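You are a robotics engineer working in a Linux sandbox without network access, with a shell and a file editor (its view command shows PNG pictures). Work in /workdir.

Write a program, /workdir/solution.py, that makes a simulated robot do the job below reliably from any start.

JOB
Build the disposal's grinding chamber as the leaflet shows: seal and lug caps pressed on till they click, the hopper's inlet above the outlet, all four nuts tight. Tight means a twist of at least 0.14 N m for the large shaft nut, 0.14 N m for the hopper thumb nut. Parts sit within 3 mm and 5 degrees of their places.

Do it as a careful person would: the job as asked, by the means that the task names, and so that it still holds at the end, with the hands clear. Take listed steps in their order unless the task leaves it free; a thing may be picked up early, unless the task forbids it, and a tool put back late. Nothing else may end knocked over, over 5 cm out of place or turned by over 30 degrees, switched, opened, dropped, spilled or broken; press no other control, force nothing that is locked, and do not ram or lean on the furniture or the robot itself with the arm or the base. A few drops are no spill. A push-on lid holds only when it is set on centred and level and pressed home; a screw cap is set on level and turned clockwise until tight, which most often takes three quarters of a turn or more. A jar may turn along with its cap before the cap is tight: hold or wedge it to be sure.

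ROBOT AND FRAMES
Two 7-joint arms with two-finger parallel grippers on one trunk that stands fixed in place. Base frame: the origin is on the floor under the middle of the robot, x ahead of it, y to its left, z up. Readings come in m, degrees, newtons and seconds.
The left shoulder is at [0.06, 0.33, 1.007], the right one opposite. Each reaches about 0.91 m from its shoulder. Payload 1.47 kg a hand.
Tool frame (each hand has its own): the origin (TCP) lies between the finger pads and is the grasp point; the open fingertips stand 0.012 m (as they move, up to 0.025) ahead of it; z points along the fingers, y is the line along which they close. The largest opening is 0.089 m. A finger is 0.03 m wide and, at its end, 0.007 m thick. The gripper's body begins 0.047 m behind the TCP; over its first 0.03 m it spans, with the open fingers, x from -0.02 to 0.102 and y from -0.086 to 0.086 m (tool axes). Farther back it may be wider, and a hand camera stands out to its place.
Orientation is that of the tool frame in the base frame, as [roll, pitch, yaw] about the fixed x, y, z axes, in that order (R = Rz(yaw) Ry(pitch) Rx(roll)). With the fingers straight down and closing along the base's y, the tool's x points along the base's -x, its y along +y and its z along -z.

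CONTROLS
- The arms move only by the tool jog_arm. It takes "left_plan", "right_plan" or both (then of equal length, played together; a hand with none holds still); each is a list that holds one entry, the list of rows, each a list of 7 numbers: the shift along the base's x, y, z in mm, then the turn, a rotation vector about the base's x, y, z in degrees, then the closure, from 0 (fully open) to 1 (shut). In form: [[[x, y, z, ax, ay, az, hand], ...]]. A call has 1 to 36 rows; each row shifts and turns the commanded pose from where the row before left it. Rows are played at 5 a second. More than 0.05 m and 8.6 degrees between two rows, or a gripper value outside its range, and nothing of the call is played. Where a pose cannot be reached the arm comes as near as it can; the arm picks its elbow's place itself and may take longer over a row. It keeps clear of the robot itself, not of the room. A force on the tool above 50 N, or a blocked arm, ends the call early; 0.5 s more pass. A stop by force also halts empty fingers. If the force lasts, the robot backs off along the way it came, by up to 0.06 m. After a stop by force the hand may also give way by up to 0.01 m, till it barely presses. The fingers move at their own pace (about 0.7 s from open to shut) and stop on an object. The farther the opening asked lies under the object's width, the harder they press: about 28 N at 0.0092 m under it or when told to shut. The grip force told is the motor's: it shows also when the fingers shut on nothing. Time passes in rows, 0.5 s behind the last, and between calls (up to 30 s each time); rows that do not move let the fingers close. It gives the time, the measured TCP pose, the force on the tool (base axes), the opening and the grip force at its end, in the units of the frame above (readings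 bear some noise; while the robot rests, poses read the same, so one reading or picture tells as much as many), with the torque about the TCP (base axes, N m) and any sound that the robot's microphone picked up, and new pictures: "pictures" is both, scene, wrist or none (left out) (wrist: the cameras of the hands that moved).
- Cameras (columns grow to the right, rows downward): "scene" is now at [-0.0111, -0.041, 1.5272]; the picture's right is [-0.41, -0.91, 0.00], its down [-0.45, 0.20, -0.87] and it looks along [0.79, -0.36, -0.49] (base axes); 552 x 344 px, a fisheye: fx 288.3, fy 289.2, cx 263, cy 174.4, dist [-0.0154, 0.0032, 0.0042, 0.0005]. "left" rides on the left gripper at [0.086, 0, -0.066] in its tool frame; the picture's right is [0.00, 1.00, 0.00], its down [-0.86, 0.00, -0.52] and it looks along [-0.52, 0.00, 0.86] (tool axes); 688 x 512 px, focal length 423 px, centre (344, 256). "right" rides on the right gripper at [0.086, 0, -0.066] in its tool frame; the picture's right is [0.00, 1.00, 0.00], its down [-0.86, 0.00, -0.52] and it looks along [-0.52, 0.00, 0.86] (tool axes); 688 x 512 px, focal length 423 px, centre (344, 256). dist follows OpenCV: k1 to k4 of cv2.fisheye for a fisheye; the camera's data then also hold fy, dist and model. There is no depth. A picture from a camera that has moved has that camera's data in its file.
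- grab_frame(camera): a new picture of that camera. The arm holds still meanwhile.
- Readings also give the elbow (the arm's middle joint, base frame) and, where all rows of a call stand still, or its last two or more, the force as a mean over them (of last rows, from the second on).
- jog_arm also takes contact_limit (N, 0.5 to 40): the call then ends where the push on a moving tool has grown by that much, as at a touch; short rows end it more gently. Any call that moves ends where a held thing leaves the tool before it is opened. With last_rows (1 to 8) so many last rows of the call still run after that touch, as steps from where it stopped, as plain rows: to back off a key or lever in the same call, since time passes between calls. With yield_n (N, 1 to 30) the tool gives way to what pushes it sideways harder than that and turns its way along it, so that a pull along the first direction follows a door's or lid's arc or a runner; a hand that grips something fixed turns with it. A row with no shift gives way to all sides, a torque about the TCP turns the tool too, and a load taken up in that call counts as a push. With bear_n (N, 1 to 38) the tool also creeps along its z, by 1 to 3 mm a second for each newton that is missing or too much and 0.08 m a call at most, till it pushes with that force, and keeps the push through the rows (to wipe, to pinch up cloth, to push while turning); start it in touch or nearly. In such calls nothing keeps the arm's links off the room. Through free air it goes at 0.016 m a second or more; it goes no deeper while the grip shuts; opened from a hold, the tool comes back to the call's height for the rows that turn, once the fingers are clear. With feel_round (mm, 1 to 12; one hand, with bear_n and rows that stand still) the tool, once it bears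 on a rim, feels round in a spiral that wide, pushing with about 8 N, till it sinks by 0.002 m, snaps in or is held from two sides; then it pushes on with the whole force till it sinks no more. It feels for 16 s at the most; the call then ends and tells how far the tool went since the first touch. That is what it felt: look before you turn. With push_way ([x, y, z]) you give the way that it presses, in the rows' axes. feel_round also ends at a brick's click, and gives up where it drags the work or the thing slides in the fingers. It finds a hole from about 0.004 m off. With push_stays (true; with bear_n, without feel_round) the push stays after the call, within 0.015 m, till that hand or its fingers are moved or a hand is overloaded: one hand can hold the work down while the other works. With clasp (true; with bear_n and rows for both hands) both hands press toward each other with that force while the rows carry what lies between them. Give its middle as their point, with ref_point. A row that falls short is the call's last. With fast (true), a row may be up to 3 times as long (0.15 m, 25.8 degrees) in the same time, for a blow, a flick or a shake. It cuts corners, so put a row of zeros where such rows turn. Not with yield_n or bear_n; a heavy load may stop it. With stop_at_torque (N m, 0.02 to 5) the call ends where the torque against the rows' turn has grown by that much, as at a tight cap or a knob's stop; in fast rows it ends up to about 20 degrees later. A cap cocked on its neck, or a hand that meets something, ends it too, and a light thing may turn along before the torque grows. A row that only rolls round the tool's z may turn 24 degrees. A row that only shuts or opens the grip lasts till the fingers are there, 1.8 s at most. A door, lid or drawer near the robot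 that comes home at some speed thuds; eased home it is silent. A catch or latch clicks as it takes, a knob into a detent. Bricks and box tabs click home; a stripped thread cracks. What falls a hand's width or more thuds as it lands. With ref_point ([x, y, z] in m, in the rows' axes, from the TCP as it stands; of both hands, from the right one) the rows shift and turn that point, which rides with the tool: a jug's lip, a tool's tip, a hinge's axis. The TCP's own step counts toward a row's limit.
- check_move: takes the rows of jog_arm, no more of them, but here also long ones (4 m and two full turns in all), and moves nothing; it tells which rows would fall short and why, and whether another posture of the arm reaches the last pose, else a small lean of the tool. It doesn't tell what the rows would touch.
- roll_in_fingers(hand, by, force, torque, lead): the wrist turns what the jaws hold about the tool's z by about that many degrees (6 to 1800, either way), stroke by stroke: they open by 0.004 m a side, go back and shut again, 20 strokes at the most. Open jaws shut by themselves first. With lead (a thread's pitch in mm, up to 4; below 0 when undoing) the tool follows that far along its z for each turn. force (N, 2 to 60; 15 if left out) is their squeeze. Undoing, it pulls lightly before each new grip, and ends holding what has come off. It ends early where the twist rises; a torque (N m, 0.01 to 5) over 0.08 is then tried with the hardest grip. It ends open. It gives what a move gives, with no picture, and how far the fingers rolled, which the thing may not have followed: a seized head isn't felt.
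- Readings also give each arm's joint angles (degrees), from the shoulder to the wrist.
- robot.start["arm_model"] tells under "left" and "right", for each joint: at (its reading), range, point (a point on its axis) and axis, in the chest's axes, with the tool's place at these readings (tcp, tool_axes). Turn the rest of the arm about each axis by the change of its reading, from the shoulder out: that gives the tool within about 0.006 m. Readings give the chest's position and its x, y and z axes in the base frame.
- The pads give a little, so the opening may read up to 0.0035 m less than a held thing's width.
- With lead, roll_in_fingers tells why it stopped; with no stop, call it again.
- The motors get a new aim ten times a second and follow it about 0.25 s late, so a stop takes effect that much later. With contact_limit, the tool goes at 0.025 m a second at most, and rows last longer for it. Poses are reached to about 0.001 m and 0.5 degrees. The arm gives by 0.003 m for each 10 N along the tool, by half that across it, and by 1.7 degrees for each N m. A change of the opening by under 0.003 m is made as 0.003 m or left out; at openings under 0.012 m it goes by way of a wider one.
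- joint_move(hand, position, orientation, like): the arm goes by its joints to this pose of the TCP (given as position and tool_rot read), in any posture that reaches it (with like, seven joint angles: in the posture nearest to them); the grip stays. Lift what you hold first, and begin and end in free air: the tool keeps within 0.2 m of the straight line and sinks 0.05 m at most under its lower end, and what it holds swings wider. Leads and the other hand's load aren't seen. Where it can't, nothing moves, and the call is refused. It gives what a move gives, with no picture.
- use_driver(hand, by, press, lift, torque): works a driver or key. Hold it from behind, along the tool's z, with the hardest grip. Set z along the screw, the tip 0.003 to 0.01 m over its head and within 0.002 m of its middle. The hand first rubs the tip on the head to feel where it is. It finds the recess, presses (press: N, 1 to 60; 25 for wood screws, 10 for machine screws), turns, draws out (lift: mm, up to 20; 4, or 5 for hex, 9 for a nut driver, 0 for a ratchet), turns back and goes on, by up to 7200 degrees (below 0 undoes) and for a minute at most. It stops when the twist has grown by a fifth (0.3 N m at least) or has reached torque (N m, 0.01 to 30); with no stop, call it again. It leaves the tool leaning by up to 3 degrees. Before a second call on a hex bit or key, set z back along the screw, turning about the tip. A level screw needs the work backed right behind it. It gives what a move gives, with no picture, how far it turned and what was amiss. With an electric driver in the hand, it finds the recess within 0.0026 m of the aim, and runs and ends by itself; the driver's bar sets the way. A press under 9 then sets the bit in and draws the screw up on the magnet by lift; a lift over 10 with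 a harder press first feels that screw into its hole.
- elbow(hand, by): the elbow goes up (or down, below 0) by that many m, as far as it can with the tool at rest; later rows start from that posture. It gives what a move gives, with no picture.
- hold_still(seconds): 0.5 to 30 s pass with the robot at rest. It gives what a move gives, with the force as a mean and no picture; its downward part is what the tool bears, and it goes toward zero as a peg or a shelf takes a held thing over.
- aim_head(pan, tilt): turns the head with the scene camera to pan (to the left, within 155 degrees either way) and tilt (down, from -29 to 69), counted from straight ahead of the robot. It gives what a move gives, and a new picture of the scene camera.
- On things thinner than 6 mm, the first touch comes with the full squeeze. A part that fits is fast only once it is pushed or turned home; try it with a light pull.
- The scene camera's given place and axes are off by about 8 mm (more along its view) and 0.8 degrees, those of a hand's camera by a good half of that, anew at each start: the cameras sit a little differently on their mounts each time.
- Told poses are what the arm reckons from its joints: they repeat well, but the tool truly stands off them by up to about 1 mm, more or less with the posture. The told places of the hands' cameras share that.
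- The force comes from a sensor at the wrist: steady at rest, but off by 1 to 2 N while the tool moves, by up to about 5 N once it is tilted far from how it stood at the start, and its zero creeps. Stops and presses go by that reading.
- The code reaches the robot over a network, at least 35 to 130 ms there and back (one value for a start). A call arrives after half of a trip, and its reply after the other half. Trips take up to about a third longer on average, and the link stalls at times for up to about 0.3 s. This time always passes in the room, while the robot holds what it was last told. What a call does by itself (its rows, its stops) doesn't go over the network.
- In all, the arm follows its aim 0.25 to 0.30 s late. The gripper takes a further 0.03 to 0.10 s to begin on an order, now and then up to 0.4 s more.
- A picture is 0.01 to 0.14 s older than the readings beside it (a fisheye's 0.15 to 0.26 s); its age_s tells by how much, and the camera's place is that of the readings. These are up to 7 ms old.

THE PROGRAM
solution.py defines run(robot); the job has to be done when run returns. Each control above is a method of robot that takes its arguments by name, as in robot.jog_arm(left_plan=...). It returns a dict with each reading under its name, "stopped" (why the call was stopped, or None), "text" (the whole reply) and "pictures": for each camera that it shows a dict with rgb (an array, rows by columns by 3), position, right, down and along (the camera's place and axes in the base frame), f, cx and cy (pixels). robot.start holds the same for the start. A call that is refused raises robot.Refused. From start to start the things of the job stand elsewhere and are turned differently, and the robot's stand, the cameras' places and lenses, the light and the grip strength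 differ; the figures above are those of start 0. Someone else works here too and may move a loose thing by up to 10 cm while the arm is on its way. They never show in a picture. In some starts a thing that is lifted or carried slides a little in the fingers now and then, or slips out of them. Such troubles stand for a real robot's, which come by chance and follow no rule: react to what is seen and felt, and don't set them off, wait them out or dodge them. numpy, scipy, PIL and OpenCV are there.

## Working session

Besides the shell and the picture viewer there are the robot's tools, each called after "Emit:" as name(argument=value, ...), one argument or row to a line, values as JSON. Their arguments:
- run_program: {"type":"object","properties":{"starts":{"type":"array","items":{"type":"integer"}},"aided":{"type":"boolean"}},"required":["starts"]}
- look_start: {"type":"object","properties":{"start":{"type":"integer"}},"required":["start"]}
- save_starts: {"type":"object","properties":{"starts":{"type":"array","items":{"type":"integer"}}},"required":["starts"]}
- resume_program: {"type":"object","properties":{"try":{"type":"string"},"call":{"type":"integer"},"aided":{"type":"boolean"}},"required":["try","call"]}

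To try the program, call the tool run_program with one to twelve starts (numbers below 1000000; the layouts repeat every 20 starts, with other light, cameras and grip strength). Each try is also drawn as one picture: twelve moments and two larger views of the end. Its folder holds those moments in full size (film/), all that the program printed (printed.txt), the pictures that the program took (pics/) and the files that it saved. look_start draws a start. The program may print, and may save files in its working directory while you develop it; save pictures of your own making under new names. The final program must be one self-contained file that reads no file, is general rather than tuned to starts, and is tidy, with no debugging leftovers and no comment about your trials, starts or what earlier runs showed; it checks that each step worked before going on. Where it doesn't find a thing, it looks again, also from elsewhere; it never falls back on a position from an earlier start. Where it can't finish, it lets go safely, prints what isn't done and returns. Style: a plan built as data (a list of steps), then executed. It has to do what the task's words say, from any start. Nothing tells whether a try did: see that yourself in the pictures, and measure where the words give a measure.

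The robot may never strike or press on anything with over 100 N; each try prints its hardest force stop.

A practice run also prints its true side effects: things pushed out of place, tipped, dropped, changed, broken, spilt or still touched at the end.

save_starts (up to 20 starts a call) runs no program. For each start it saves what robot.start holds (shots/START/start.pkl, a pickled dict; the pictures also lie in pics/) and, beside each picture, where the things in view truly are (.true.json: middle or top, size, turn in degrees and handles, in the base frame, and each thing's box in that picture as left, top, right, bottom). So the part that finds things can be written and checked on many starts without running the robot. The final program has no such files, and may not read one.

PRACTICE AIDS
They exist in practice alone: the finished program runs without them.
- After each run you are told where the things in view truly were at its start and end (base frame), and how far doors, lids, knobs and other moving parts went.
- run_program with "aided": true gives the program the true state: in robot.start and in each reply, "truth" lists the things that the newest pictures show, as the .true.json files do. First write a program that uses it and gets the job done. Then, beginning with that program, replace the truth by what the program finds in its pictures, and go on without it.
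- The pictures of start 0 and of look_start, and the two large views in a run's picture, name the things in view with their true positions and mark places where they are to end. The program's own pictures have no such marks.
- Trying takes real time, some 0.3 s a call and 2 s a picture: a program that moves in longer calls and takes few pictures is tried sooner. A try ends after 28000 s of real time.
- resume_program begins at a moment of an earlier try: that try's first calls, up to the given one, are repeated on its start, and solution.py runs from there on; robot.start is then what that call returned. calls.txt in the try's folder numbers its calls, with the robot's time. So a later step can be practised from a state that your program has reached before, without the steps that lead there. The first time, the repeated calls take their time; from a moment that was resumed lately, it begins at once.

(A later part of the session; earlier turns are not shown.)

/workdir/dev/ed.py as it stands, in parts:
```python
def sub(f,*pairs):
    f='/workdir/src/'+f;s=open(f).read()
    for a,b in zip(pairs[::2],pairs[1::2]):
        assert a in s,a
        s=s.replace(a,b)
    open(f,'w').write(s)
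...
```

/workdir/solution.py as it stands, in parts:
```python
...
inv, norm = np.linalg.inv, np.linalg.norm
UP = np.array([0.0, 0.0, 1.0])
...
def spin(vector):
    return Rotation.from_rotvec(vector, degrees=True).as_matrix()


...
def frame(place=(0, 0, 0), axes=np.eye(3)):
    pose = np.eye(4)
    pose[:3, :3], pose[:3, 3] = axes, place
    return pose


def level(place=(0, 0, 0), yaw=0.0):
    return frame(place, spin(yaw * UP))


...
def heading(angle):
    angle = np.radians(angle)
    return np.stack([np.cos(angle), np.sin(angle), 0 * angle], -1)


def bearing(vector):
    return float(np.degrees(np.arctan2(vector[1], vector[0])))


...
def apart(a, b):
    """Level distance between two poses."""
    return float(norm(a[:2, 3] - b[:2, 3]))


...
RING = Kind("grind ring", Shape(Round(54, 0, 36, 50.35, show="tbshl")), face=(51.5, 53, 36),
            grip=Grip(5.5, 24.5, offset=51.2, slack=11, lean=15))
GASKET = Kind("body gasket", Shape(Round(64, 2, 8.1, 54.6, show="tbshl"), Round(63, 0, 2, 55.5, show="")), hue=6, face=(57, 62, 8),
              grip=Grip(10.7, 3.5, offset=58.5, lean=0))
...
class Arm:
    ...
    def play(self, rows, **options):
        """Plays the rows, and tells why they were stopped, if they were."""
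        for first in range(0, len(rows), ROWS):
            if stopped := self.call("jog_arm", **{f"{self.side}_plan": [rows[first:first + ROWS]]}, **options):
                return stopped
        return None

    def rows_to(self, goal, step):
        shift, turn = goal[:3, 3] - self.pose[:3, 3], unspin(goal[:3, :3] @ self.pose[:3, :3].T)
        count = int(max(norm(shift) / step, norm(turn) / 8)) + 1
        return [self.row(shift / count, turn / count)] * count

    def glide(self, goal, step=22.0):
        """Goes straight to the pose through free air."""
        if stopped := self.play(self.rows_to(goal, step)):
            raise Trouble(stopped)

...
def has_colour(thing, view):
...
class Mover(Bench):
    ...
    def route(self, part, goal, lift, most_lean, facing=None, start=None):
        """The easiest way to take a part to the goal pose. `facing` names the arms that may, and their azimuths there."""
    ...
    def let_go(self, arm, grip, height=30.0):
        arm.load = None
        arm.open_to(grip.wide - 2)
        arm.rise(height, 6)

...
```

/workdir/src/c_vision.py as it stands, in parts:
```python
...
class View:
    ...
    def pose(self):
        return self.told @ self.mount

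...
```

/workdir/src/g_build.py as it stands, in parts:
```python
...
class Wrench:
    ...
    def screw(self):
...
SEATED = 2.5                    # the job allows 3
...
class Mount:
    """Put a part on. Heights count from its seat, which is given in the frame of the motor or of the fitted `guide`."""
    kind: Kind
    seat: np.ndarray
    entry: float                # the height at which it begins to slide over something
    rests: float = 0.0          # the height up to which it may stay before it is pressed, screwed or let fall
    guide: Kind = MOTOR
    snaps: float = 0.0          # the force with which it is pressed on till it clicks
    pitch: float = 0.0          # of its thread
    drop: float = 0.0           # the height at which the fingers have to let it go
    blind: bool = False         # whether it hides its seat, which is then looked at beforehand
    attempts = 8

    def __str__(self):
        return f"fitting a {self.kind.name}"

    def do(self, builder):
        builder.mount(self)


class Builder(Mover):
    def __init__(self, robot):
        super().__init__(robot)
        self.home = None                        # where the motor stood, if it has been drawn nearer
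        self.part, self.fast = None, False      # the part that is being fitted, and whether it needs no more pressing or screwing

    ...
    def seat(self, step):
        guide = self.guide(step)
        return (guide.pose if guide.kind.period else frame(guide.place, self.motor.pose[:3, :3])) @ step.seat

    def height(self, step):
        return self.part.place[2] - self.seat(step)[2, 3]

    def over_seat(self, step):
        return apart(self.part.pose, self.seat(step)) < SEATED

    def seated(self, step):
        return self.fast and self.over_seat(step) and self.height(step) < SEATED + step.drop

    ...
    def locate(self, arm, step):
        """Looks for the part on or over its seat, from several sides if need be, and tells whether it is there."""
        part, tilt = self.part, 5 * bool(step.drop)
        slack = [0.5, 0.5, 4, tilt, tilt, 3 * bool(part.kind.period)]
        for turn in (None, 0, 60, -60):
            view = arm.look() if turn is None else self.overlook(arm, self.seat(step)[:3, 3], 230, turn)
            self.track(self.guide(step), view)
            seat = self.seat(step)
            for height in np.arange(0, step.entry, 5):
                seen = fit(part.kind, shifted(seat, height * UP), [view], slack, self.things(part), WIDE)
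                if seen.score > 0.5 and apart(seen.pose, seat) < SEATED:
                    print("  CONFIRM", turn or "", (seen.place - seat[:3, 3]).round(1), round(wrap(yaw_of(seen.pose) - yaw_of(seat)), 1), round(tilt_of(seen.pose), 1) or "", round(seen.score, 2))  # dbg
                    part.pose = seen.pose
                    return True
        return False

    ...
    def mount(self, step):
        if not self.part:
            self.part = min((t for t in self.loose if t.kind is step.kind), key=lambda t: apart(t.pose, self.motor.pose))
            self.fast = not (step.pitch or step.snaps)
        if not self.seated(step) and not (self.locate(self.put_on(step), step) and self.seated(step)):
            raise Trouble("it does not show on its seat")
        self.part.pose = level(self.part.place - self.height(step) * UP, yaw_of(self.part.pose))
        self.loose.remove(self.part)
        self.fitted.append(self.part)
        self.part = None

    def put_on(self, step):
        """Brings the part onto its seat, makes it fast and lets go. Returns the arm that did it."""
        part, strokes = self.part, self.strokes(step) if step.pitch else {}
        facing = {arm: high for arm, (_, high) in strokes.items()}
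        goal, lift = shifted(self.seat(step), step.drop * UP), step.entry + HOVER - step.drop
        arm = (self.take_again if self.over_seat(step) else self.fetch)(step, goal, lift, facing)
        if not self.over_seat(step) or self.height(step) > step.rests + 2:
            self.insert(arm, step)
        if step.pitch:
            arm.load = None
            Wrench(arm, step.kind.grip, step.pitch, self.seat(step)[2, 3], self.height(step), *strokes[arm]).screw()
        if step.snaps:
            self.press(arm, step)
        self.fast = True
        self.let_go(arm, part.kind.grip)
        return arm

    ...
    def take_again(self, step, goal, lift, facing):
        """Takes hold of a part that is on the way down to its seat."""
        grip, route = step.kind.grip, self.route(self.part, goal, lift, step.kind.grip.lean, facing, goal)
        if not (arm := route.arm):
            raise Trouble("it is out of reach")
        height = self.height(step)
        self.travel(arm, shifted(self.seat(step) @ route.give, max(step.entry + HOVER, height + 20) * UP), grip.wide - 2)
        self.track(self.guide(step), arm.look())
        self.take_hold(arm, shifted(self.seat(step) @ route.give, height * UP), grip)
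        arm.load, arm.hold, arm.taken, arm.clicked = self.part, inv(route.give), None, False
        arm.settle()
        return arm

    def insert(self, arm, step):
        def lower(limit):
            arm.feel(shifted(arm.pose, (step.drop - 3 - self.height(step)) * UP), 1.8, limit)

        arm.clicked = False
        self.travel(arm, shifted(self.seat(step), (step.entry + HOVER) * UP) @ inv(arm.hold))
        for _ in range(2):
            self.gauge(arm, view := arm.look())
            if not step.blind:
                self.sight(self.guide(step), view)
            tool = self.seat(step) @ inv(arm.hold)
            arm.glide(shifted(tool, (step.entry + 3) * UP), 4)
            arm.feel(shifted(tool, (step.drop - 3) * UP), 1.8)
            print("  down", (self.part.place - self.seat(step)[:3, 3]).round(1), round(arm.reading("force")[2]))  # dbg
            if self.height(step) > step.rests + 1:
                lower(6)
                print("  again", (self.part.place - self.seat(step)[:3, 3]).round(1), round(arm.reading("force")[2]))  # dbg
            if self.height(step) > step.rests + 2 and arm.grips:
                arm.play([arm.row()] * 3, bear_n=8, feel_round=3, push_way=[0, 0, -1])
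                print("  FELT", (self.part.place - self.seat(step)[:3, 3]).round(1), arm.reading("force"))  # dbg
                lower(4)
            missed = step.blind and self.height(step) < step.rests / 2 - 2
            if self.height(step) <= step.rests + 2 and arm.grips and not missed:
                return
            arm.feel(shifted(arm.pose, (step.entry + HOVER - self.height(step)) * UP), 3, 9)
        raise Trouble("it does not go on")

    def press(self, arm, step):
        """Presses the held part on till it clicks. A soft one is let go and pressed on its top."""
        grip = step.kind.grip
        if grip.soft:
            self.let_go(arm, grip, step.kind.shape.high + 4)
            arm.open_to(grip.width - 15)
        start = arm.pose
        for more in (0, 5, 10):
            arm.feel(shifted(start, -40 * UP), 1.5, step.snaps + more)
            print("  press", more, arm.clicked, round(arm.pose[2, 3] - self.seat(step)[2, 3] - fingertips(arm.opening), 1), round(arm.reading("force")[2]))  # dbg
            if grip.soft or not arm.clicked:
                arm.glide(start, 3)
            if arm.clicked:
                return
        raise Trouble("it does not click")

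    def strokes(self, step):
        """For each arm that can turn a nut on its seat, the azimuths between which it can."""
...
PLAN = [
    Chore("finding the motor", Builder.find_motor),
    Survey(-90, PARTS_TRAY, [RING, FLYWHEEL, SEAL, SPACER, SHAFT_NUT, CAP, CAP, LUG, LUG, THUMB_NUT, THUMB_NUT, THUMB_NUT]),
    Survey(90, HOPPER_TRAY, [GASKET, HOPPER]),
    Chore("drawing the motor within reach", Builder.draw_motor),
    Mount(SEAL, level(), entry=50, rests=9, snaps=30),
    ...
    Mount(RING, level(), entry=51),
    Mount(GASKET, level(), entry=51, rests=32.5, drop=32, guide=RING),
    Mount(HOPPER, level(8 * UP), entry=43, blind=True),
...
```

```bash
cd /workdir; cat src/d_arm.py; cat src/e_bench.py; cat dev/x_push.py dev/x_log.py dev/ed.py dev/o.sh
```

```text
# ---------------------------------------------------------------- an arm

FULL_OPENING = 89.0
CAMERA = np.array([86.0, 0.0, -66.0])           # in the tool frame
SIGHT = np.array([-0.43, 0.0, 0.903])           # the line of sight that passes just over the fingers
WRIST = np.array([0.0, 0.0, -265.0])
ROLL_LIMIT = 168.0
ROWS = 36


def viewpoint(target, azimuth, lean, distance):
    axes = attitude(azimuth, lean)
    return frame(target - axes @ (CAMERA + distance * SIGHT), axes)


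class Arm:
    def __init__(self, robot, side):
        self.robot, self.side, self.readings = robot, side, robot.start
        model = robot.start["arm_model"][side]
        chest = frame(1000 * np.array(robot.start["chest position"]), np.array(robot.start["chest axes"]).T)
        self.zero, self.limits = np.array(model["at"]), np.array(model["range"])
        self.axes = np.array(model["axis"]) @ chest[:3, :3].T
        self.axes /= norm(self.axes, axis=1)[:, None]
        self.pivots = apply(chest, 1000 * np.array(model["point"]))
        self.tool = chest @ frame(1000 * np.array(model["tcp"]), spin(unspin(np.array(model["tool_axes"]).T)))
        self.shoulder = self.pivots[1]
        self.outward = np.sign(self.shoulder[1])
        self.asked, self.clicked = self.opening, False
        self.mount, self.calibrated = np.eye(4), False
        self.load, self.hold = None, np.eye(4)              # the part in the fingers and its pose in the tool frame
        self.taken = None                                   # how the part first showed there

    # readings

    def reading(self, name):
        return np.array(self.readings[f"{self.side}_{name}"], float)

    @property
    def pose(self):
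        return frame(1000 * self.reading("position"), Rotation.from_euler("xyz", self.reading("tool_rot"), degrees=True).as_matrix())

    @property
    def opening(self):
        return 1000 * float(self.reading("opening"))

    @property
    def grips(self):
        """Whether the fingers press on something."""
        return self.reading("finger_force") > 1.5 and self.opening > 2.5

    # kinematics

    def forward(self, joints):
        turned, moved = np.tile(np.eye(3), (len(joints), 1, 1)), np.zeros((len(joints), 3))
        axes, pivots = [], []
        for axis, pivot, angles in zip(self.axes, self.pivots, (joints - self.zero).T):
            axes.append(turned @ axis)
            pivots.append(turned @ pivot + moved)
            turned = turned @ spin(angles[:, None] * axis)
            moved = pivots[-1] - turned @ pivot
        return turned @ self.tool[:3, :3], turned @ self.tool[:3, 3] + moved, np.stack(axes, 1), np.stack(pivots, 1)

    def solve(self, poses):
        """Joint angles for the tool poses, and whether each is reached."""
        poses = np.reshape(poses, (-1, 4, 4))
        way = poses[:, :3, 3] - self.shoulder
        joints = np.tile([0, 10, 0, 100, 0, 70, 0.0], (len(poses), 1))
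        joints[:, 0] = np.sign(self.axes[0, 2]) * np.degrees(np.arctan2(way[:, 1], way[:, 0]))
        turned, _, axes, _ = self.forward(joints)
        camera = np.einsum("nji,nj->ni", turned, poses[:, :3, 0])
        joints[:, 6] = np.degrees(np.arctan2(camera[:, 1], camera[:, 0])) * np.sign((axes[:, 6] * turned[:, :, 2]).sum(1))
        free, lever = [0, 1, 3, 4, 5, 6], 250.0
        for count in range(25):
            if count == 8 and self.side == "right":         # tucks the elbow in, away from the wall cabinet
                joints[:, 2] = np.clip(-2.5 * joints[:, 1], -35, 20)
                joints[:, 0] -= joints[:, 2] / 2
            turned, place, axes, pivots = self.forward(joints)
            error = np.c_[poses[:, :3, 3] - place, lever * np.radians(unspin(poses[:, :3, :3] @ turned.transpose(0, 2, 1)))]
            slopes = np.concatenate([np.cross(axes, place[:, None] - pivots), lever * axes], 2)[:, free]
            step = np.linalg.solve(slopes @ slopes.transpose(0, 2, 1) + 100 * np.eye(6), slopes @ error[..., None])[..., 0]
            joints[:, free] += np.degrees(step * np.minimum(1, 0.4 / (abs(step).max(1, keepdims=True) + 1e-9)))
            joints[:, 6] = wrap(joints[:, 6])
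            joints[:, :6] = joints[:, :6].clip(self.limits[:6, 0] + 3, self.limits[:6, 1] - 3)
            joints[:, 3] = joints[:, 3].clip(30)
        return joints, (norm(error, axis=1) < 0.5) & (abs(joints[:, 6]) < ROLL_LIMIT)

    def reaches(self, poses):
        return self.solve(poses)[1]

    def radial(self, point):
        return bearing(point - self.shoulder)

    def easiest(self, poses):
        """The first of the poses that can be reached without folding the arm up, if there is one."""
        joints, reached = self.solve(poses)
        return next((pose for pose, fine in zip(poses, reached & (joints[:, 3] < 168)) if fine), None)

    def drawn_in(self, pose):
        """The pose, or the nearest one toward or away from the shoulder that can be reached."""
        outward = heading(self.radial(pose[:3, 3]))
        if (found := self.easiest([shifted(pose, by * outward) for by in sorted(range(-300, 200, 10), key=abs)])) is None:
            raise Trouble(f"the {self.side} arm can't get there")
        return found

    def vantage(self, point, turn, lean, distance):
        """A pose from which the camera sees the point, turned so far from the arm's line and leaning about that much."""
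        azimuth = self.radial(point) + turn
        pose = self.easiest([viewpoint(point, azimuth, a, distance) for a in sorted(range(0, 56, 5), key=lambda a: abs(a - lean))])
        return self.drawn_in(viewpoint(point, azimuth, 55 if abs(turn) < 55 else lean, distance)) if pose is None else pose

    # motion

    def call(self, control, **arguments):
        try:
            self.readings = getattr(self.robot, control)(**arguments)
        except self.robot.Refused as refusal:
            raise Trouble(f"{control} was refused: {refusal}") from None
        self.clicked |= bool(re.search(r"heard.*(snap|click)", self.readings["text"]))
        if self.load:
            self.load.pose = self.pose @ self.hold
        return self.readings["stopped"]

    def row(self, shift=(0, 0, 0), turn=(0, 0, 0), opening=None):
        opening = self.asked if opening is None else opening
        return [float(value) for value in (*shift, *turn, np.clip(1 - opening / FULL_OPENING, 0, 1))]

    def play(self, rows, **options):
        """Plays the rows, and tells why they were stopped, if they were."""
        for first in range(0, len(rows), ROWS):
            if stopped := self.call("jog_arm", **{f"{self.side}_plan": [rows[first:first + ROWS]]}, **options):
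                return stopped
        return None

    def rows_to(self, goal, step):
        shift, turn = goal[:3, 3] - self.pose[:3, 3], unspin(goal[:3, :3] @ self.pose[:3, :3].T)
        count = int(max(norm(shift) / step, norm(turn) / 8)) + 1
        return [self.row(shift / count, turn / count)] * count

    def glide(self, goal, step=22.0):
        """Goes straight to the pose through free air."""
        if stopped := self.play(self.rows_to(goal, step)):
            raise Trouble(stopped)

    def rise(self, height, step=12.0):
        self.glide(shifted(self.pose, height * UP), step)

    def feel(self, goal, step=2.0, limit=4.0):
        """Goes straight toward the pose, and tells whether it touched something."""
        return bool(self.play(self.rows_to(goal, step), contact_limit=limit))

    def swing(self, goal):
        joints = self.solve(goal)[0][0]
        angles = Rotation.from_matrix(goal[:3, :3]).as_euler("xyz", degrees=True)
        if stopped := self.call("joint_move", hand=self.side, position=(goal[:3, 3] / 1000).tolist(),
                                orientation=angles.tolist(), like=joints.tolist()):
            raise Trouble(stopped)

    def open_to(self, opening):
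        self.asked = float(np.clip(opening, 0, FULL_OPENING))
        self.play([self.row()])

    def settle(self):
        self.call("hold_still", seconds=0.5)

    def look(self):
        self.settle()
        picture = self.robot.grab_frame(camera=self.side)["pictures"][self.side]
        return View(picture, self.mount, Thing(hand_kind(round(self.opening)), self.pose))


# ---------------------------------------------------------------- the bench: what is where

USUAL_TABLE = 740.0             # where the search begins; the motor's fit then gives the height
TRAY_DISTANCE = 290.0           # about how far to the sides of the motor the search for the trays begins
RESTS = {"left": (300, 410), "right": (300, -340)}
HEADROOM = 45.0
FOUND = 0.45                    # share of a shape's edges that must show in a picture
MOUNT_SLACK = np.array([5, 5, 5, 0.6, 0.6, 0.6])
CALIBRATION_VIEWS = [           # turn from the arm's line, lean, distance, and how far aside the camera aims
    (0, 25, 330, 0), (-60, 15, 240, 60), (-120, 0, 220, 0), (0, 0, 220, -70), (0, 35, 230, 70), (60, 15, 300, -80), (120, 0, 220, 0)]
SURVEY_VIEWS = [                # turn from the arm's line, distance, and how far beyond the tray's middle the camera aims
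    (0, 410, 0), (0, 280, -70), (0, 300, 50), (45, 410, 0), (45, 280, -70), (0, 410, -130), (0, 410, 100)]
SEARCH_VIEWS = [                # turn from the arm's line, and how far ahead and inward of the last known place it aims
    (0, 0, 0), (45, 0, 0), (0, -150, 0), (0, 0, 170), (45, -60, -170), (0, 120, 0)]


def has_colour(thing, view):
    inner, outer, height = thing.kind.face
    face = np.linspace(inner, outer, 6)[:, None, None] * heading(np.arange(0, 360, 15.0)) + height * UP
    hue, saturation, _ = view.colours(apply(thing.pose, face))
    if thing.kind.hue is None:
        return np.mean(saturation > 0.33) < 0.3
    least, share = (0.4, 0.3) if thing.kind.hue < 60 else (0.2, 0.1)    # the trays themselves are of a warm colour
    return np.mean((saturation > least) & (abs(wrap(hue - thing.kind.hue)) < 30)) > share


def resting_slack(kind):
    return [3, 3, 0.3 if kind.grip else 4, 0, 0, 4 * bool(kind.period)]


def refine(kind, pose, views, others, turns):
    """Fits a resting thing to the views, after the one of the turns that they bear out best."""
    fits = [fit(kind, pose @ level(yaw=turn), views, resting_slack(kind), others, rough=True) for turn in turns]
    return max(fits, key=lambda thing: thing.support)


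def orient(tray, view):
    """Turns a tray end for end if the colour of the wooden sticks shows at its other end."""
    sticks = RACK + np.array([[(x, y, 0) for x in range(-65, 66, 3)] for y in (-38, -35, -32, 32, 35, 38)])
    tray.pose = max((tray.pose, tray.pose @ level(yaw=180)), key=lambda pose: np.prod(view.colours(apply(pose, sticks))[1:], 0).mean())


def sort_out(claims, wanted, known):
    """One thing for each of the wanted kinds, as far as they are found; of two parts in one place the clearer counts."""
    found, wanted = [], list(wanted)
    for thing in sorted(claims, key=lambda claim: -claim.score):
        rivals = [other for other in (*found, *known) if other.kind.grip and thing.kind.grip]
        alone = all(apart(thing.pose, other.pose) > 0.8 * max(thing.shape.radius, other.shape.radius) for other in rivals)
        if alone and thing.score > FOUND and thing.kind in wanted:
            wanted.remove(thing.kind)
            found.append(thing)
    return found


class Bench:
    def __init__(self, robot):
        self.robot = robot
        self.arms = [Arm(robot, side) for side in ("left", "right")]
        self.motor, self.trays, self.loose, self.fitted = None, [], [], []
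        self.active = None

    @property
    def table(self):
        return self.motor.place[2] - FLANGE if self.motor else USUAL_TABLE

    def things(self, *but):
        return [t for t in (self.motor, *self.trays, *self.loose, *self.fitted) if t and t not in but]

    def nearest_arm(self, point):
        return min(self.arms, key=lambda arm: norm(arm.shoulder[:2] - point[:2]))

    def move_motor(self, pose):
        change = pose @ inv(self.motor.pose)
        for thing in (self.motor, *self.fitted):
            thing.pose = change @ thing.pose

    def clearance(self, shape, poses, things, most=10.0):
        """For each pose, the least gap between the shape and the things or the table."""
        poses = np.reshape(poses, (-1, 4, 4))
        points = shape.skin @ poses[:, :3, :3].transpose(0, 2, 1) + poses[:, None, :3, 3]
        gaps = np.minimum(points[..., 2] - self.table, most)
        for thing in things:
            near = points[..., 2] < thing.place[2] + thing.shape.high + most
            near[near] = norm(points[near][:, :2] - thing.place[:2], axis=1) < thing.shape.radius + most
            if near.any():
                gaps[near] = np.minimum(gaps[near], thing.gap(points[near]))
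        return gaps.min(1)

    def settled(self, kind, pose):
        """The pose at the height at which the thing rests there: on the table, a tray or the tray's sticks."""
        if not kind.grip:
            return pose
        height = 0.0
        for tray in self.trays:
            local = apply(inv(tray.pose), pose[:3, 3])
            if (abs(local[:2]) < (125, 165)).all():
                racked = tray.kind is HOPPER_TRAY and kind.big and norm(local[:2] - RACK[:2]) < 30
                height = STICKS if racked else TRAY_FLOOR
        return shifted(pose, (self.table + height - pose[2, 3]) * UP)

    # getting about

    def rest(self, arm):
        self.travel(arm, frame((*RESTS[arm.side], self.table + 330), attitude(0)), alone=False)

    def aloft(self, arm, pose):
        """A pose over this one in which the hand and its load are above everything."""
        points = apply(pose, hand_kind(round(arm.opening), True).shape.skin)
        if arm.load:
            points = np.r_[points, apply(pose @ arm.hold, arm.load.shape.skin)]
        top = max([t.place[2] + t.shape.high for t in self.things(arm.load)], default=USUAL_TABLE + 200)
        lacking = top + HEADROOM - points[:, 2].min()
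        return arm.drawn_in(shifted(pose, lacking * UP)) if lacking > 5 else pose

    def travel(self, arm, goal, opening=None, alone=True):
        """Brings the tool to a pose by way of the free air above the bench, with the other arm out of its way."""
        if alone and self.active is not arm:
            self.rest(next(other for other in self.arms if other is not arm))
            self.active = arm
        here = arm.pose
        if (start := self.aloft(arm, here)) is not here:
            arm.glide(start)
        arm.swing(end := self.aloft(arm, goal))
        if opening is not None:
            arm.open_to(opening)
        if end is not goal:
            arm.glide(goal)

    def overlook(self, arm, point, distance=410.0, turn=0.0):
        self.travel(arm, arm.vantage(point, turn, 25, distance))
        return arm.look()

    # finding things

    def claims(self, kind, view, centre, reach, others, yaws=None):
        """All that might be a thing of this kind, resting near a point."""
        found = [refine(kind, self.settled(kind, pose), [view], others, kind.likes if yaws is None else (0,))
                 for pose in search(kind, view, centre, reach, yaws, 14 if kind.shape.radius < 20 else 3)]
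        return [thing for thing in found if thing.score > FOUND and (not kind.grip or has_colour(thing, view))]

    def detect(self, kind, view, centre, reach, but=(), yaws=None):
        """The clearest thing of a kind near a point that is not yet known, if there is one."""
        others = self.things(*but)
        return next(iter(sort_out(self.claims(kind, view, centre, reach, others, yaws), [kind], others)), None)

    def glimpse_motor(self):
        """Where the head camera sees the motor's wooden board."""
        grid = np.stack(np.meshgrid(np.arange(150, 1100, 5.0), np.arange(-900, 900, 5.0), [self.table], indexing="ij"), -1)[:, :, 0]
        for pan in (None, 0, -40, 40):
            if pan is not None:
                for arm in self.arms:
                    self.rest(arm)
                self.active = None
            reply = self.robot.start if pan is None else self.robot.aim_head(pan=pan, tilt=50)
            view = View(reply["pictures"]["scene"])
            hue, saturation, value = view.colours(grid)
            wood = (abs(hue - 32) < 12) & (saturation > 0.35) & (value > 0.12)
            wood &= view.within(view.project(grid)) & (norm(grid[..., :2], axis=2) < 1050)
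            wood = cv2.morphologyEx(wood.astype(np.float32), cv2.MORPH_OPEN, np.ones((3, 3)))
            share = cv2.GaussianBlur(cv2.blur(wood, (41, 41), borderType=cv2.BORDER_CONSTANT), (0, 0), 3)
            if share.max() > 0.1:
                yield grid.reshape(-1, 3)[share.argmax()]

    def calibrate(self, arm, thing):
        """Finds the error of the camera's mount from views all round a thing, and the thing's pose with it."""
        for _ in range(3):
            views = []
            for turn, lean, distance, aside in CALIBRATION_VIEWS:
                aim = thing.place + aside * heading(arm.radial(thing.place) + turn + 90)
                self.travel(arm, arm.vantage(aim, turn, lean, distance))
                views.append(arm.look())
            result = calibrated(thing, views, self.things(thing))
            if result.score > 0.55:
                thing.pose, arm.mount, arm.calibrated = result.pose, views[0].mount, True
                print("CAL", arm.side, arm.mount[:3, 3].round(2), unspin(arm.mount[:3, :3]).round(2), result.place.round(2), round(yaw_of(result.pose), 2), round(result.score, 2))  # dbg
                return
            self.relocate(thing, arm)
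        raise Trouble(f"the {arm.side} camera could not be calibrated")

    def find_motor(self):
        arm = self.arms[1]
        for point in self.glimpse_motor():
            for turn in (0, -50):
                self.motor = self.detect(MOTOR, self.overlook(arm, point + FLANGE * UP, 330, turn), point + FLANGE * UP, 130)
                if self.motor:
                    return self.calibrate(arm, self.motor)
        raise Trouble("the motor was not found")

    def survey(self, side, tray_kind, kinds):
        """Finds a tray beside the motor and the parts that belong on it."""
        tray = Thing(tray_kind, level(self.motor.place - FLANGE * UP + TRAY_DISTANCE * heading(bearing(self.motor.place) + side)))
        arm = self.nearest_arm(tray.place)
        orient(tray, self.relocate(tray, arm))
        self.trays = [other for other in self.trays if other.kind is not tray_kind] + [tray]
        if not arm.calibrated:
            sample = Thing(kinds[0], tray.pose)
            self.relocate(sample, arm)
            self.calibrate(arm, sample)
        views, claims = [], []
        for turn, distance, beyond in SURVEY_VIEWS:
            view = self.overlook(arm, tray.place + beyond * heading(arm.radial(tray.place)), distance, turn * arm.outward)
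            if not views:
                lying = level((*tray.place[:2], self.table), yaw_of(tray.pose))
                tray.pose = fit(tray_kind, lying, [view], [3, 3, 0, 0, 0, 4], self.things(tray), (8, 6, 4, 3, 2)).pose
                orient(tray, view)
            views = [*views[-2:], view]
            claims += [t for kind in dict.fromkeys(kinds) for t in self.claims(kind, view, tray.place + TRAY_FLOOR * UP, 220, self.things())]
            found = sort_out([refine(t.kind, t.pose, views, self.things(), t.kind.likes) for t in claims], kinds, self.loose)
            print("  SURVEY", len(found), "of", len(kinds), " ".join(f"{t.kind.name.split()[-1]}{t.score:.2f}" for t in found))  # dbg
            if len(found) == len(kinds) and len(views) > 1:
                self.loose += found
                return
        raise Trouble("not all of its parts were found")

    def assembly(self):
        """The motor with all that is fitted to it, as one kind of thing."""
        solids = [solid for thing in (self.motor, *self.fitted) for solid in thing.shape.placed(inv(self.motor.pose) @ thing.pose)]
        return Kind(MOTOR.name, Shape(*solids), period=360, likes=MOTOR.likes)

    def relocate(self, thing, arm=None):
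        """Finds a thing anew, first where it was and then farther off, and returns the view that shows it."""
        is_motor, place = thing is self.motor, self.settled(thing.kind, thing.pose)[:3, 3]
        kind, moving = (self.assembly(), (thing, *self.fitted)) if is_motor else (thing.kind, (thing,))
        arm = arm or min(self.arms, key=lambda arm: (not arm.calibrated, norm(arm.shoulder - place)))
        for turn, ahead, inward in SEARCH_VIEWS:
            centre = place + (ahead, -arm.outward * inward, 0)
            view = self.overlook(arm, centre, 330 if is_motor else 410, turn * arm.outward)
            if found := self.detect(kind, view, centre, 150, but=moving):
                if is_motor:
                    self.move_motor(found.pose)
                thing.pose = found.pose
                return view
        raise Trouble(f"the {thing.kind.name} was not found")


def calibrated(thing, views, others):
    """Fits one pose of the thing and one error of the camera's mount to all the views."""
    kind, yaw = thing.kind, yaw_of(thing.pose)
    places = np.array([(search(kind, view, thing.place, 25, [yaw]) or [thing.pose])[0][:3, 3] for view in views])
    slopes, misses = [], []
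    for view, place in zip(views, places):
        across = np.eye(3) - np.outer(place - view.eye, place - view.eye) / norm(place - view.eye) ** 2
        slopes.append(across @ np.c_[np.eye(3)[:, :2], -view.pose[:3, :3]])
        misses.append(across @ (place - thing.place))
    step = np.linalg.lstsq(np.r_[np.concatenate(slopes), 0.1 * np.eye(5)], np.r_[np.concatenate(misses), np.zeros(5)], rcond=None)[0]
    for view in views:
        view.mount = view.mount @ frame(step[2:])
    slack = np.array([5, 5, 0.7 if kind.grip else 10, 0, 0, 2 * bool(kind.period)])
    return fit(kind, shifted(thing.pose, [*step[:2], 0]), views, slack, others, (4, 4, 3, 3, 2, 2, 1.5, 1, 1), mount_slack=MOUNT_SLACK)

PLAN[:] = PLAN[:4] + PLAN[-2:]
import pickle as _pk, traceback as _tb
_LOG, _B = [], []
def _state(b): return dict(things=[(t.kind.name, t.pose.copy(), any(t is a.load for a in b.arms), t in b.fitted) for t in b.things()], mounts=[(a.mount.copy(), a.calibrated) for a in b.arms], home=b.home)
class _Logged:
    def __init__(s, r): s.r = r; s.start = r.start; s.Refused = r.Refused; s.n = 0; _LOG.append(dict(name='start', n=0, reply=s.slim(r.start)))
    def slim(s, o): return {**o, 'pictures': {k: {a: b for a, b in p.items() if a != 'rgb'} for k, p in (o.get('pictures') or {}).items()}}
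    def __getattr__(s, name):
        def f(**k):
            s.n += 1
            e = dict(name=name, n=s.n, args=k); _LOG.append(e)
            o = getattr(s.r, name)(**k); e['reply'] = s.slim(o)
            if name == 'grab_frame' and _B:
                b = _B[0]; arm = b.arms[k['camera'] == 'right']
                e['state'] = dict(_state(b), mount=arm.mount.copy(), hold=arm.hold.copy(), tool=arm.pose, opening=arm.opening, where=[f.name for f in _tb.extract_stack()[-6:-2]])
            return o
        return f
_RESUME = None
_init = Builder.__init__
def _i(s, r):
    _init(s, r); _B[:] = [s]
    if _RESUME:
        K = {k.name: k for k in globals().values() if isinstance(k, Kind)}
        for n, p, _, fitted in _RESUME['things']:
            t = Thing(K[n], np.array(p))
            if t.kind is MOTOR: s.motor = t
            else: (s.fitted if fitted else s.loose if t.kind.grip else s.trays).append(t)
        for a, (m, c) in zip(s.arms, _RESUME['mounts']): a.mount, a.calibrated = np.array(m), c
        s.home = None if _RESUME['home'] is None else np.array(_RESUME['home'])
Builder.__init__ = _i
_carry = Builder.carry_out
def _c(b, step):
    k = [s is step for s in PLAN].index(True)
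    if _RESUME and k < _RESUME['step']: return
    _LOG.append(dict(name='step', n=b.robot.n, step=k, saved=_state(b)))
    print(f'#{k}@{b.robot.n}', end=' ')
    _carry(b, step)
Builder.carry_out = _c
_run = run
def run(robot):
    try: _run(_Logged(robot))
    finally: _pk.dump(_LOG, open('log.pkl', 'wb'))
import builtins as _bi
_out = open('out.txt', 'w')
def print(*a, **k):
    _bi.print(*a, **k, file=_out, flush=True)
    if str(a[0] if a else '').startswith(('Stopped', 'The ', 'While')): _bi.print(*a, **k)
def sub(f,*pairs):
    f='/workdir/src/'+f;s=open(f).read()
    for a,b in zip(pairs[::2],pairs[1::2]):
        assert a in s,a
        s=s.replace(a,b)
    open(f,'w').write(s)
def cut(f,a,b,new):
    f='/workdir/src/'+f;s=open(f).read();i=s.index(a);j=s.index(b,i+1) if b else len(s);open(f,'w').write(s[:i]+new+s[j:])
# compact output of a run
grep -v "spot\|^Not done\|  grip" /workdir/runs/$1/out.txt | sed 's/\[ */[/g; s/  */ /g; s/ \]/]/g; s/stopped in row [0-9]* ([a-z]* hand)://; s/; the commanded.*//; s/CONFIRM/OK/; s/PICK //; s/ cost / c/' | awk '{printf "%s%s", (/^ /?";":"\n"), $0}' | cut -c1-${2:-700}; echo
```

```bash
cd /workdir/dev; cat > e1.py <<'E'
from ed import *
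sub('g_build.py',
"""    blind: bool = False         # whether""",
"""    dip: float = 0.0            # how far it is then tilted, so that its far side is already round its guide
    blind: bool = False         # whether""",
"""                if seen.score > 0.5 and apart(seen.pose, seat) < SEATED:""",
"""                if seen.score > 0.5 and apart(seen.pose, seat) < SEATED and (part.kind.hue is None or has_colour(seen, view)):""",
"""        return self.fast and self.over_seat(step) and self.height(step) < SEATED + step.drop""",
"""        fast = any(arm.clicked for arm in self.arms) if step.snaps else self.tight or not step.pitch
        return fast and self.over_seat(step) and self.height(step) < SEATED + step.drop""",
"""        self.part, self.fast = None, False      # the part that is being fitted, and whether it needs no more pressing or screwing""",
"""        self.part, self.tight = None, False     # the part that is being fitted, and whether it has been screwed tight""",
"""            self.fast = not (step.pitch or step.snaps)
""",
"""            self.tight = self.arms[0].clicked = self.arms[1].clicked = False
""",
"""*strokes[arm]).screw()
""",
"""*strokes[arm]).screw()
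            self.tight = True
""",
"""        self.fast = True
        self.let_go(arm, part.kind.grip)""",
"""        self.let_go(arm, part.kind.grip)""",
"""        arm.load, arm.hold, arm.taken, arm.clicked = self.part, inv(route.give), None, False""",
"""        arm.load, arm.hold, arm.taken = self.part, inv(route.give), None""",
"""            tool = self.seat(step) @ inv(arm.hold)
            arm.glide(""",
"""            seat = self.seat(step)
            away = heading(bearing(seat[:3, 3] - arm.pose[:3, 3]))
            tool = frame(seat[:3, 3], spin(step.dip * np.cross(UP, away)) @ seat[:3, :3]) @ inv(arm.hold)
            arm.glide(""",
"""                arm.glide(start, 3)
""",
"""                arm.play(arm.rows_to(start, 3))
""",
"rests=32.5, drop=32, guide=RING", "rests=35.5, drop=35, dip=4, guide=RING",
"Mount(GASKET, level(), entry=51", "Mount(GASKET, level(), entry=51",
)
E
python3 e1.py; cat > x_gask.py <<'E'

PLAN[:] = PLAN[:4] + PLAN[13:16]
E
cat build.py; python3 build.py x_gask.py x_log.py; python3 -c "import ast;ast.parse(open('/workdir/solution.py').read())"; cat ../src/c_vision.py; cat tr.py
```

```text
import sys,glob
src=''.join(open(f).read() for f in sorted(glob.glob('/workdir/src/[a-z]_*.py')))
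if len(sys.argv)==1: src=''.join(l for l in src.splitlines(True) if not l.rstrip().endswith('# dbg'))
for f in sys.argv[1:]: src+='\n'+open(f).read()
compile(src,'solution.py','exec')
open('/workdir/solution.py','w').write(src.rstrip()+'\n')

# ---------------------------------------------------------------- vision

WIDE = (5, 4, 3, 2, 1.5, 1, 1)  # pixels within which a fit looks for edges, round by round, if it starts from a poor guess


class View:
    """A picture, with the camera's pose corrected by the error of its mount."""

    def __init__(self, picture, mount=np.eye(4), hand=None):
        axes = Rotation.from_matrix(np.array([picture[name] for name in ("right", "down", "along")]).T).as_matrix()
        self.told, self.mount, self.hand = frame(1000 * np.array(picture["position"]), axes), mount, hand
        self.focal = np.array([picture["f"], picture.get("fy", picture["f"])])
        self.centre = np.array([picture["cx"], picture["cy"]]) - 0.5
        self.fisheye = picture.get("dist")
        self.rgb = np.asarray(picture["rgb"], np.float32)
        self.image = cv2.GaussianBlur(np.log(self.rgb + 25), (0, 0), 0.7)

    @property
    def pose(self):
        return self.told @ self.mount

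    @property
    def eye(self):
        return self.pose[:3, 3]

    def project(self, points):
        seen = apply(inv(self.pose), points)
        flat = seen[..., :2] / np.maximum(seen[..., 2:], 1.0)
        if self.fisheye is not None:
            off = norm(flat, axis=-1, keepdims=True) + 1e-9
            angle = np.arctan(off)
            flat = flat / off * angle * np.polyval([*self.fisheye[::-1], 1], angle ** 2)
        return flat * self.focal + self.centre

    def within(self, pixels, border=4):
        return ((pixels > border) & (pixels < np.array(self.rgb.shape[1::-1]) - 1 - border)).all(-1)

    def shows(self, points, others):
        """Which of the points lie in the picture and behind nothing."""
        shown = self.within(self.project(points))
        for thing in [*others, *([self.hand] if self.hand else [])]:
            back = inv(thing.pose)
            if shown.any():
                shown[shown] = ~thing.shape.hides(apply(back, points[shown]), apply(back, self.eye))
        return shown

    def sample(self, image, pixels, how=cv2.INTER_LINEAR):
        return cv2.remap(image, pixels.astype(np.float32), None, how, borderMode=cv2.BORDER_REPLICATE)

    def colours(self, grid):
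        """Hue, saturation and brightness at a grid of points, with the picture's colour cast taken out."""
        some = self.rgb[::4, ::4] + 5
        white = 255 * np.median(some / some.mean(2, keepdims=True), (0, 1))
        return cv2.split(cv2.cvtColor(self.sample(self.rgb, self.project(grid)) / white, cv2.COLOR_RGB2HSV))

    def nearest_edges(self, points, ways, width):
        """For each point of an edge: the edge's normal in the picture, the pixel where it shows, and how clearly."""
        pixels = self.project(points)
        along = self.project(points + 0.1 * ways) - pixels
        along /= norm(along, axis=1)[:, None] + 1e-12
        normals = along[:, ::-1] * [-1, 1]
        steps = np.arange(-np.ceil(2.5 * width) - 1.5, np.ceil(2.5 * width) + 1.6, 0.5)
        lines = pixels[:, None] + normals[:, None] * steps[:, None]
        profile = sum(self.sample(self.image, lines + side * along[:, None], cv2.INTER_CUBIC) for side in (-1, 0, 1)) / 3
        slope = norm(profile[:, 2:] - profile[:, :-2], axis=2) / np.sqrt(3)
        before, here, after, steps = slope[:, :-2], slope[:, 1:-1], slope[:, 2:], steps[2:-2]
        clear = ((here >= before) & (here > after)) * here ** 2 / (here ** 2 + 0.02 ** 2)
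        best = np.arange(len(points)), (clear * here ** 0.3 * np.exp(-0.5 * (steps / (1.3 * width)) ** 2)).argmax(1)
        fine = 0.25 * (before[best] - after[best]) / (before[best] - 2 * here[best] + after[best] - 1e-9)
        return normals, pixels + normals * (steps[best[1]] + fine.clip(-0.5, 0.5))[:, None], clear[best]

    def edge_map(self, grid):
        """Edges on a level grid of points, as vectors of twice their direction, at most 1 long."""
        pixels = self.project(grid)
        spacing = norm(pixels[len(grid) // 2, len(grid) // 2] - pixels[len(grid) // 2, len(grid) // 2 - 1])
        image = self.sample(cv2.GaussianBlur(self.image, (0, 0), 0.3 + 0.35 * spacing), pixels)
        dx, dy = (cv2.Sobel(image, -1, *order, scale=1 / 8) for order in ((0, 1), (1, 0)))
        doubled = np.stack([(dy * dy - dx * dx).mean(2), -2 * (dx * dy).mean(2)], -1)
        doubled *= (self.within(pixels) / (norm(doubled, axis=2) + 0.025 ** 2))[..., None].astype(np.float32)
        return doubled


def fit(kind, pose, views, slack, others=(), widths=(3, 2, 1.5, 1, 1), joint=None, mount_slack=0.0, rough=False):
    """Moves a shape until its edges lie on those of the pictures, and tells how well they do.

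    `slack` is the expected error of the pose along and about the axes of the frame `joint`, or else the base's;
    `mount_slack` is that of the camera's mount, which is corrected in the views.
    """
    spread = np.r_[slack, np.zeros(6) + mount_slack] + 1e-4
    joint, total = frame(pose[:3, 3]) if joint is None else joint, np.zeros(12)
    axes, pivot = joint[:3, :3], joint[:3, 3]
    for width in widths:
        slopes, misses, weights, count = [], [], [], 0
        for view in views:
            points, ways = kind.shape.edges(apply(inv(pose), view.eye), rough)
            points, ways = apply(pose, points), ways @ pose[:3, :3].T
            shown = view.shows(points, others)
            count += len(points)
            if shown.any():
                points, camera = points[shown], view.pose[:3, :3]
                normals, found, clear = view.nearest_edges(points, ways[shown], width)
                pixels = view.project(points)
                push = np.stack([((view.project(points + 0.01 * e) - pixels) * normals).sum(1) * 100 for e in np.eye(3)], 1)
                slopes.append(np.c_[push @ axes, np.radians(np.cross(points - pivot, push) @ axes),
                                    -push @ camera, -np.radians(np.cross(points - view.eye, push) @ camera)])
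                misses.append(((pixels - found) * normals).sum(1))
                weights.append(clear)
        if not slopes:
            return Thing(kind, pose)
        slopes, misses, weights = np.concatenate(slopes), np.concatenate(misses), np.concatenate(weights)
        step = np.zeros(12)
        for _ in range(5):
            trust = slopes.T * weights / (1 + ((misses + slopes @ step) / (0.6 * width)) ** 2) / max(1, width) ** 2
            step = -np.linalg.solve(trust @ slopes + np.diag(spread ** -2), trust @ misses + total * spread ** -2)
        total += step
        pose = frame(pivot + axes @ step[:3], spin(axes @ step[3:6])) @ frame(-pivot) @ pose
        pivot = pivot + axes @ step[:3]
        for view in views:
            view.mount = view.mount @ frame(step[6:9], spin(step[9:]))
    matched = float(weights @ (abs(misses + slopes @ step) < 1))
    return Thing(kind, pose, matched / max(len(misses), 0.2 * count), matched - 0.3 * len(misses))


def search(kind, view, centre, reach, yaws=None, count=1):
    """The likeliest poses of an upright thing within `reach` of a point, at that point's height."""
    shape = kind.shape
    cell = float(np.clip(norm(view.eye - centre) / view.focal[0] * (1 + shape.radius / 100), 0.7, 4))
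    if yaws is None:
        yaws = np.arange(0, kind.period, np.degrees(2 * cell / shape.radius)) if kind.period else [0.0]
    half, pad = int(reach / cell) + 1, int(shape.radius / cell) + 2
    line = np.arange(-half - pad, half + pad + 1) * cell
    grid = np.stack(np.meshgrid(line, line, [0.0], indexing="ij"), -1)[:, :, 0] + centre
    edges_at = lru_cache(None)(lambda height: np.moveaxis(view.edge_map(grid + height * UP), 2, 0).copy())
    size = 2 * half + 1
    best, best_yaw = np.full((size, size), -1, np.float32), np.zeros((size, size))
    for yaw in yaws:
        pose = level(centre, yaw)
        points, ways = shape.edges(apply(inv(pose), view.eye), True)
        chosen = np.flatnonzero(abs(ways[:, 2]) < 0.01)
        chosen = chosen[np.linspace(0, len(chosen) - 1, min(len(chosen), 160)).astype(int)]
        total = np.zeros((size, size), np.float32)
        for point, way in zip(points[chosen] @ pose[:3, :3].T, ways[chosen] @ pose[:3, :3].T):
            i, j = np.round(point[:2] / cell).astype(int) + pad
            window = edges_at(round(point[2]))[:, i:i + size, j:j + size]
            total += window[0] * np.float32(way[0] ** 2 - way[1] ** 2) + window[1] * np.float32(2 * way[0] * way[1])
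        better = total / len(chosen) > best
        best[better], best_yaw[better] = total[better] / len(chosen), yaw
    poses, room = [], int(min(shape.radius, 12) / cell)
    for _ in range(count):
        i, j = np.unravel_index(best.argmax(), best.shape)
        if best[i, j] > 0.05:
            poses.append(level(grid[i + pad, j + pad], best_yaw[i, j]))
        best[max(0, i - room):i + room + 1, max(0, j - room):j + room + 1] = -1
    return poses

from calls import *
NAMES={'compact disposal motor':MOTOR,'shaft spacer':SPACER,'flywheel':FLYWHEEL,'swivel lug':LUG,'grind ring':RING,'body gasket':GASKET,'hopper':HOPPER,'shaft seal':SEAL,'large shaft nut':SHAFT_NUT,'lug cap':CAP,'hopper thumb nut':THUMB_NUT}
if __name__=='__main__':
  L=load(sys.argv[1])
  for e in L:
    if 'state' not in e: continue
    s=e['state'];ld=[x for x in s['things'] if x[2]]
    if not ld: continue
    n,P=ld[0][:2];tr=e['reply'].get('truth')
    if isinstance(tr,dict): tr=[t for v in tr.values() for t in v]
    c=[t for t in tr or [] if NAMES.get(t['name']) is KINDS[n]]
    if not c: print(e['n'],n,'no truth');continue
    t=min(c,key=lambda t:norm(1000*np.array(t['centre'])-P[:3,3]))
    ax=spin(yaw_of(s['tool'])*UP)
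    print(e['n'],n,s['where'][-2],((1000*np.array(t['centre'])-P[:3,3])@ax).round(1),(1000*np.array(t['foot_top_z'])-P[2,3]).round(1),t.get('yaw'),round(yaw_of(P)),t['size'],round(s['opening'],1))
```

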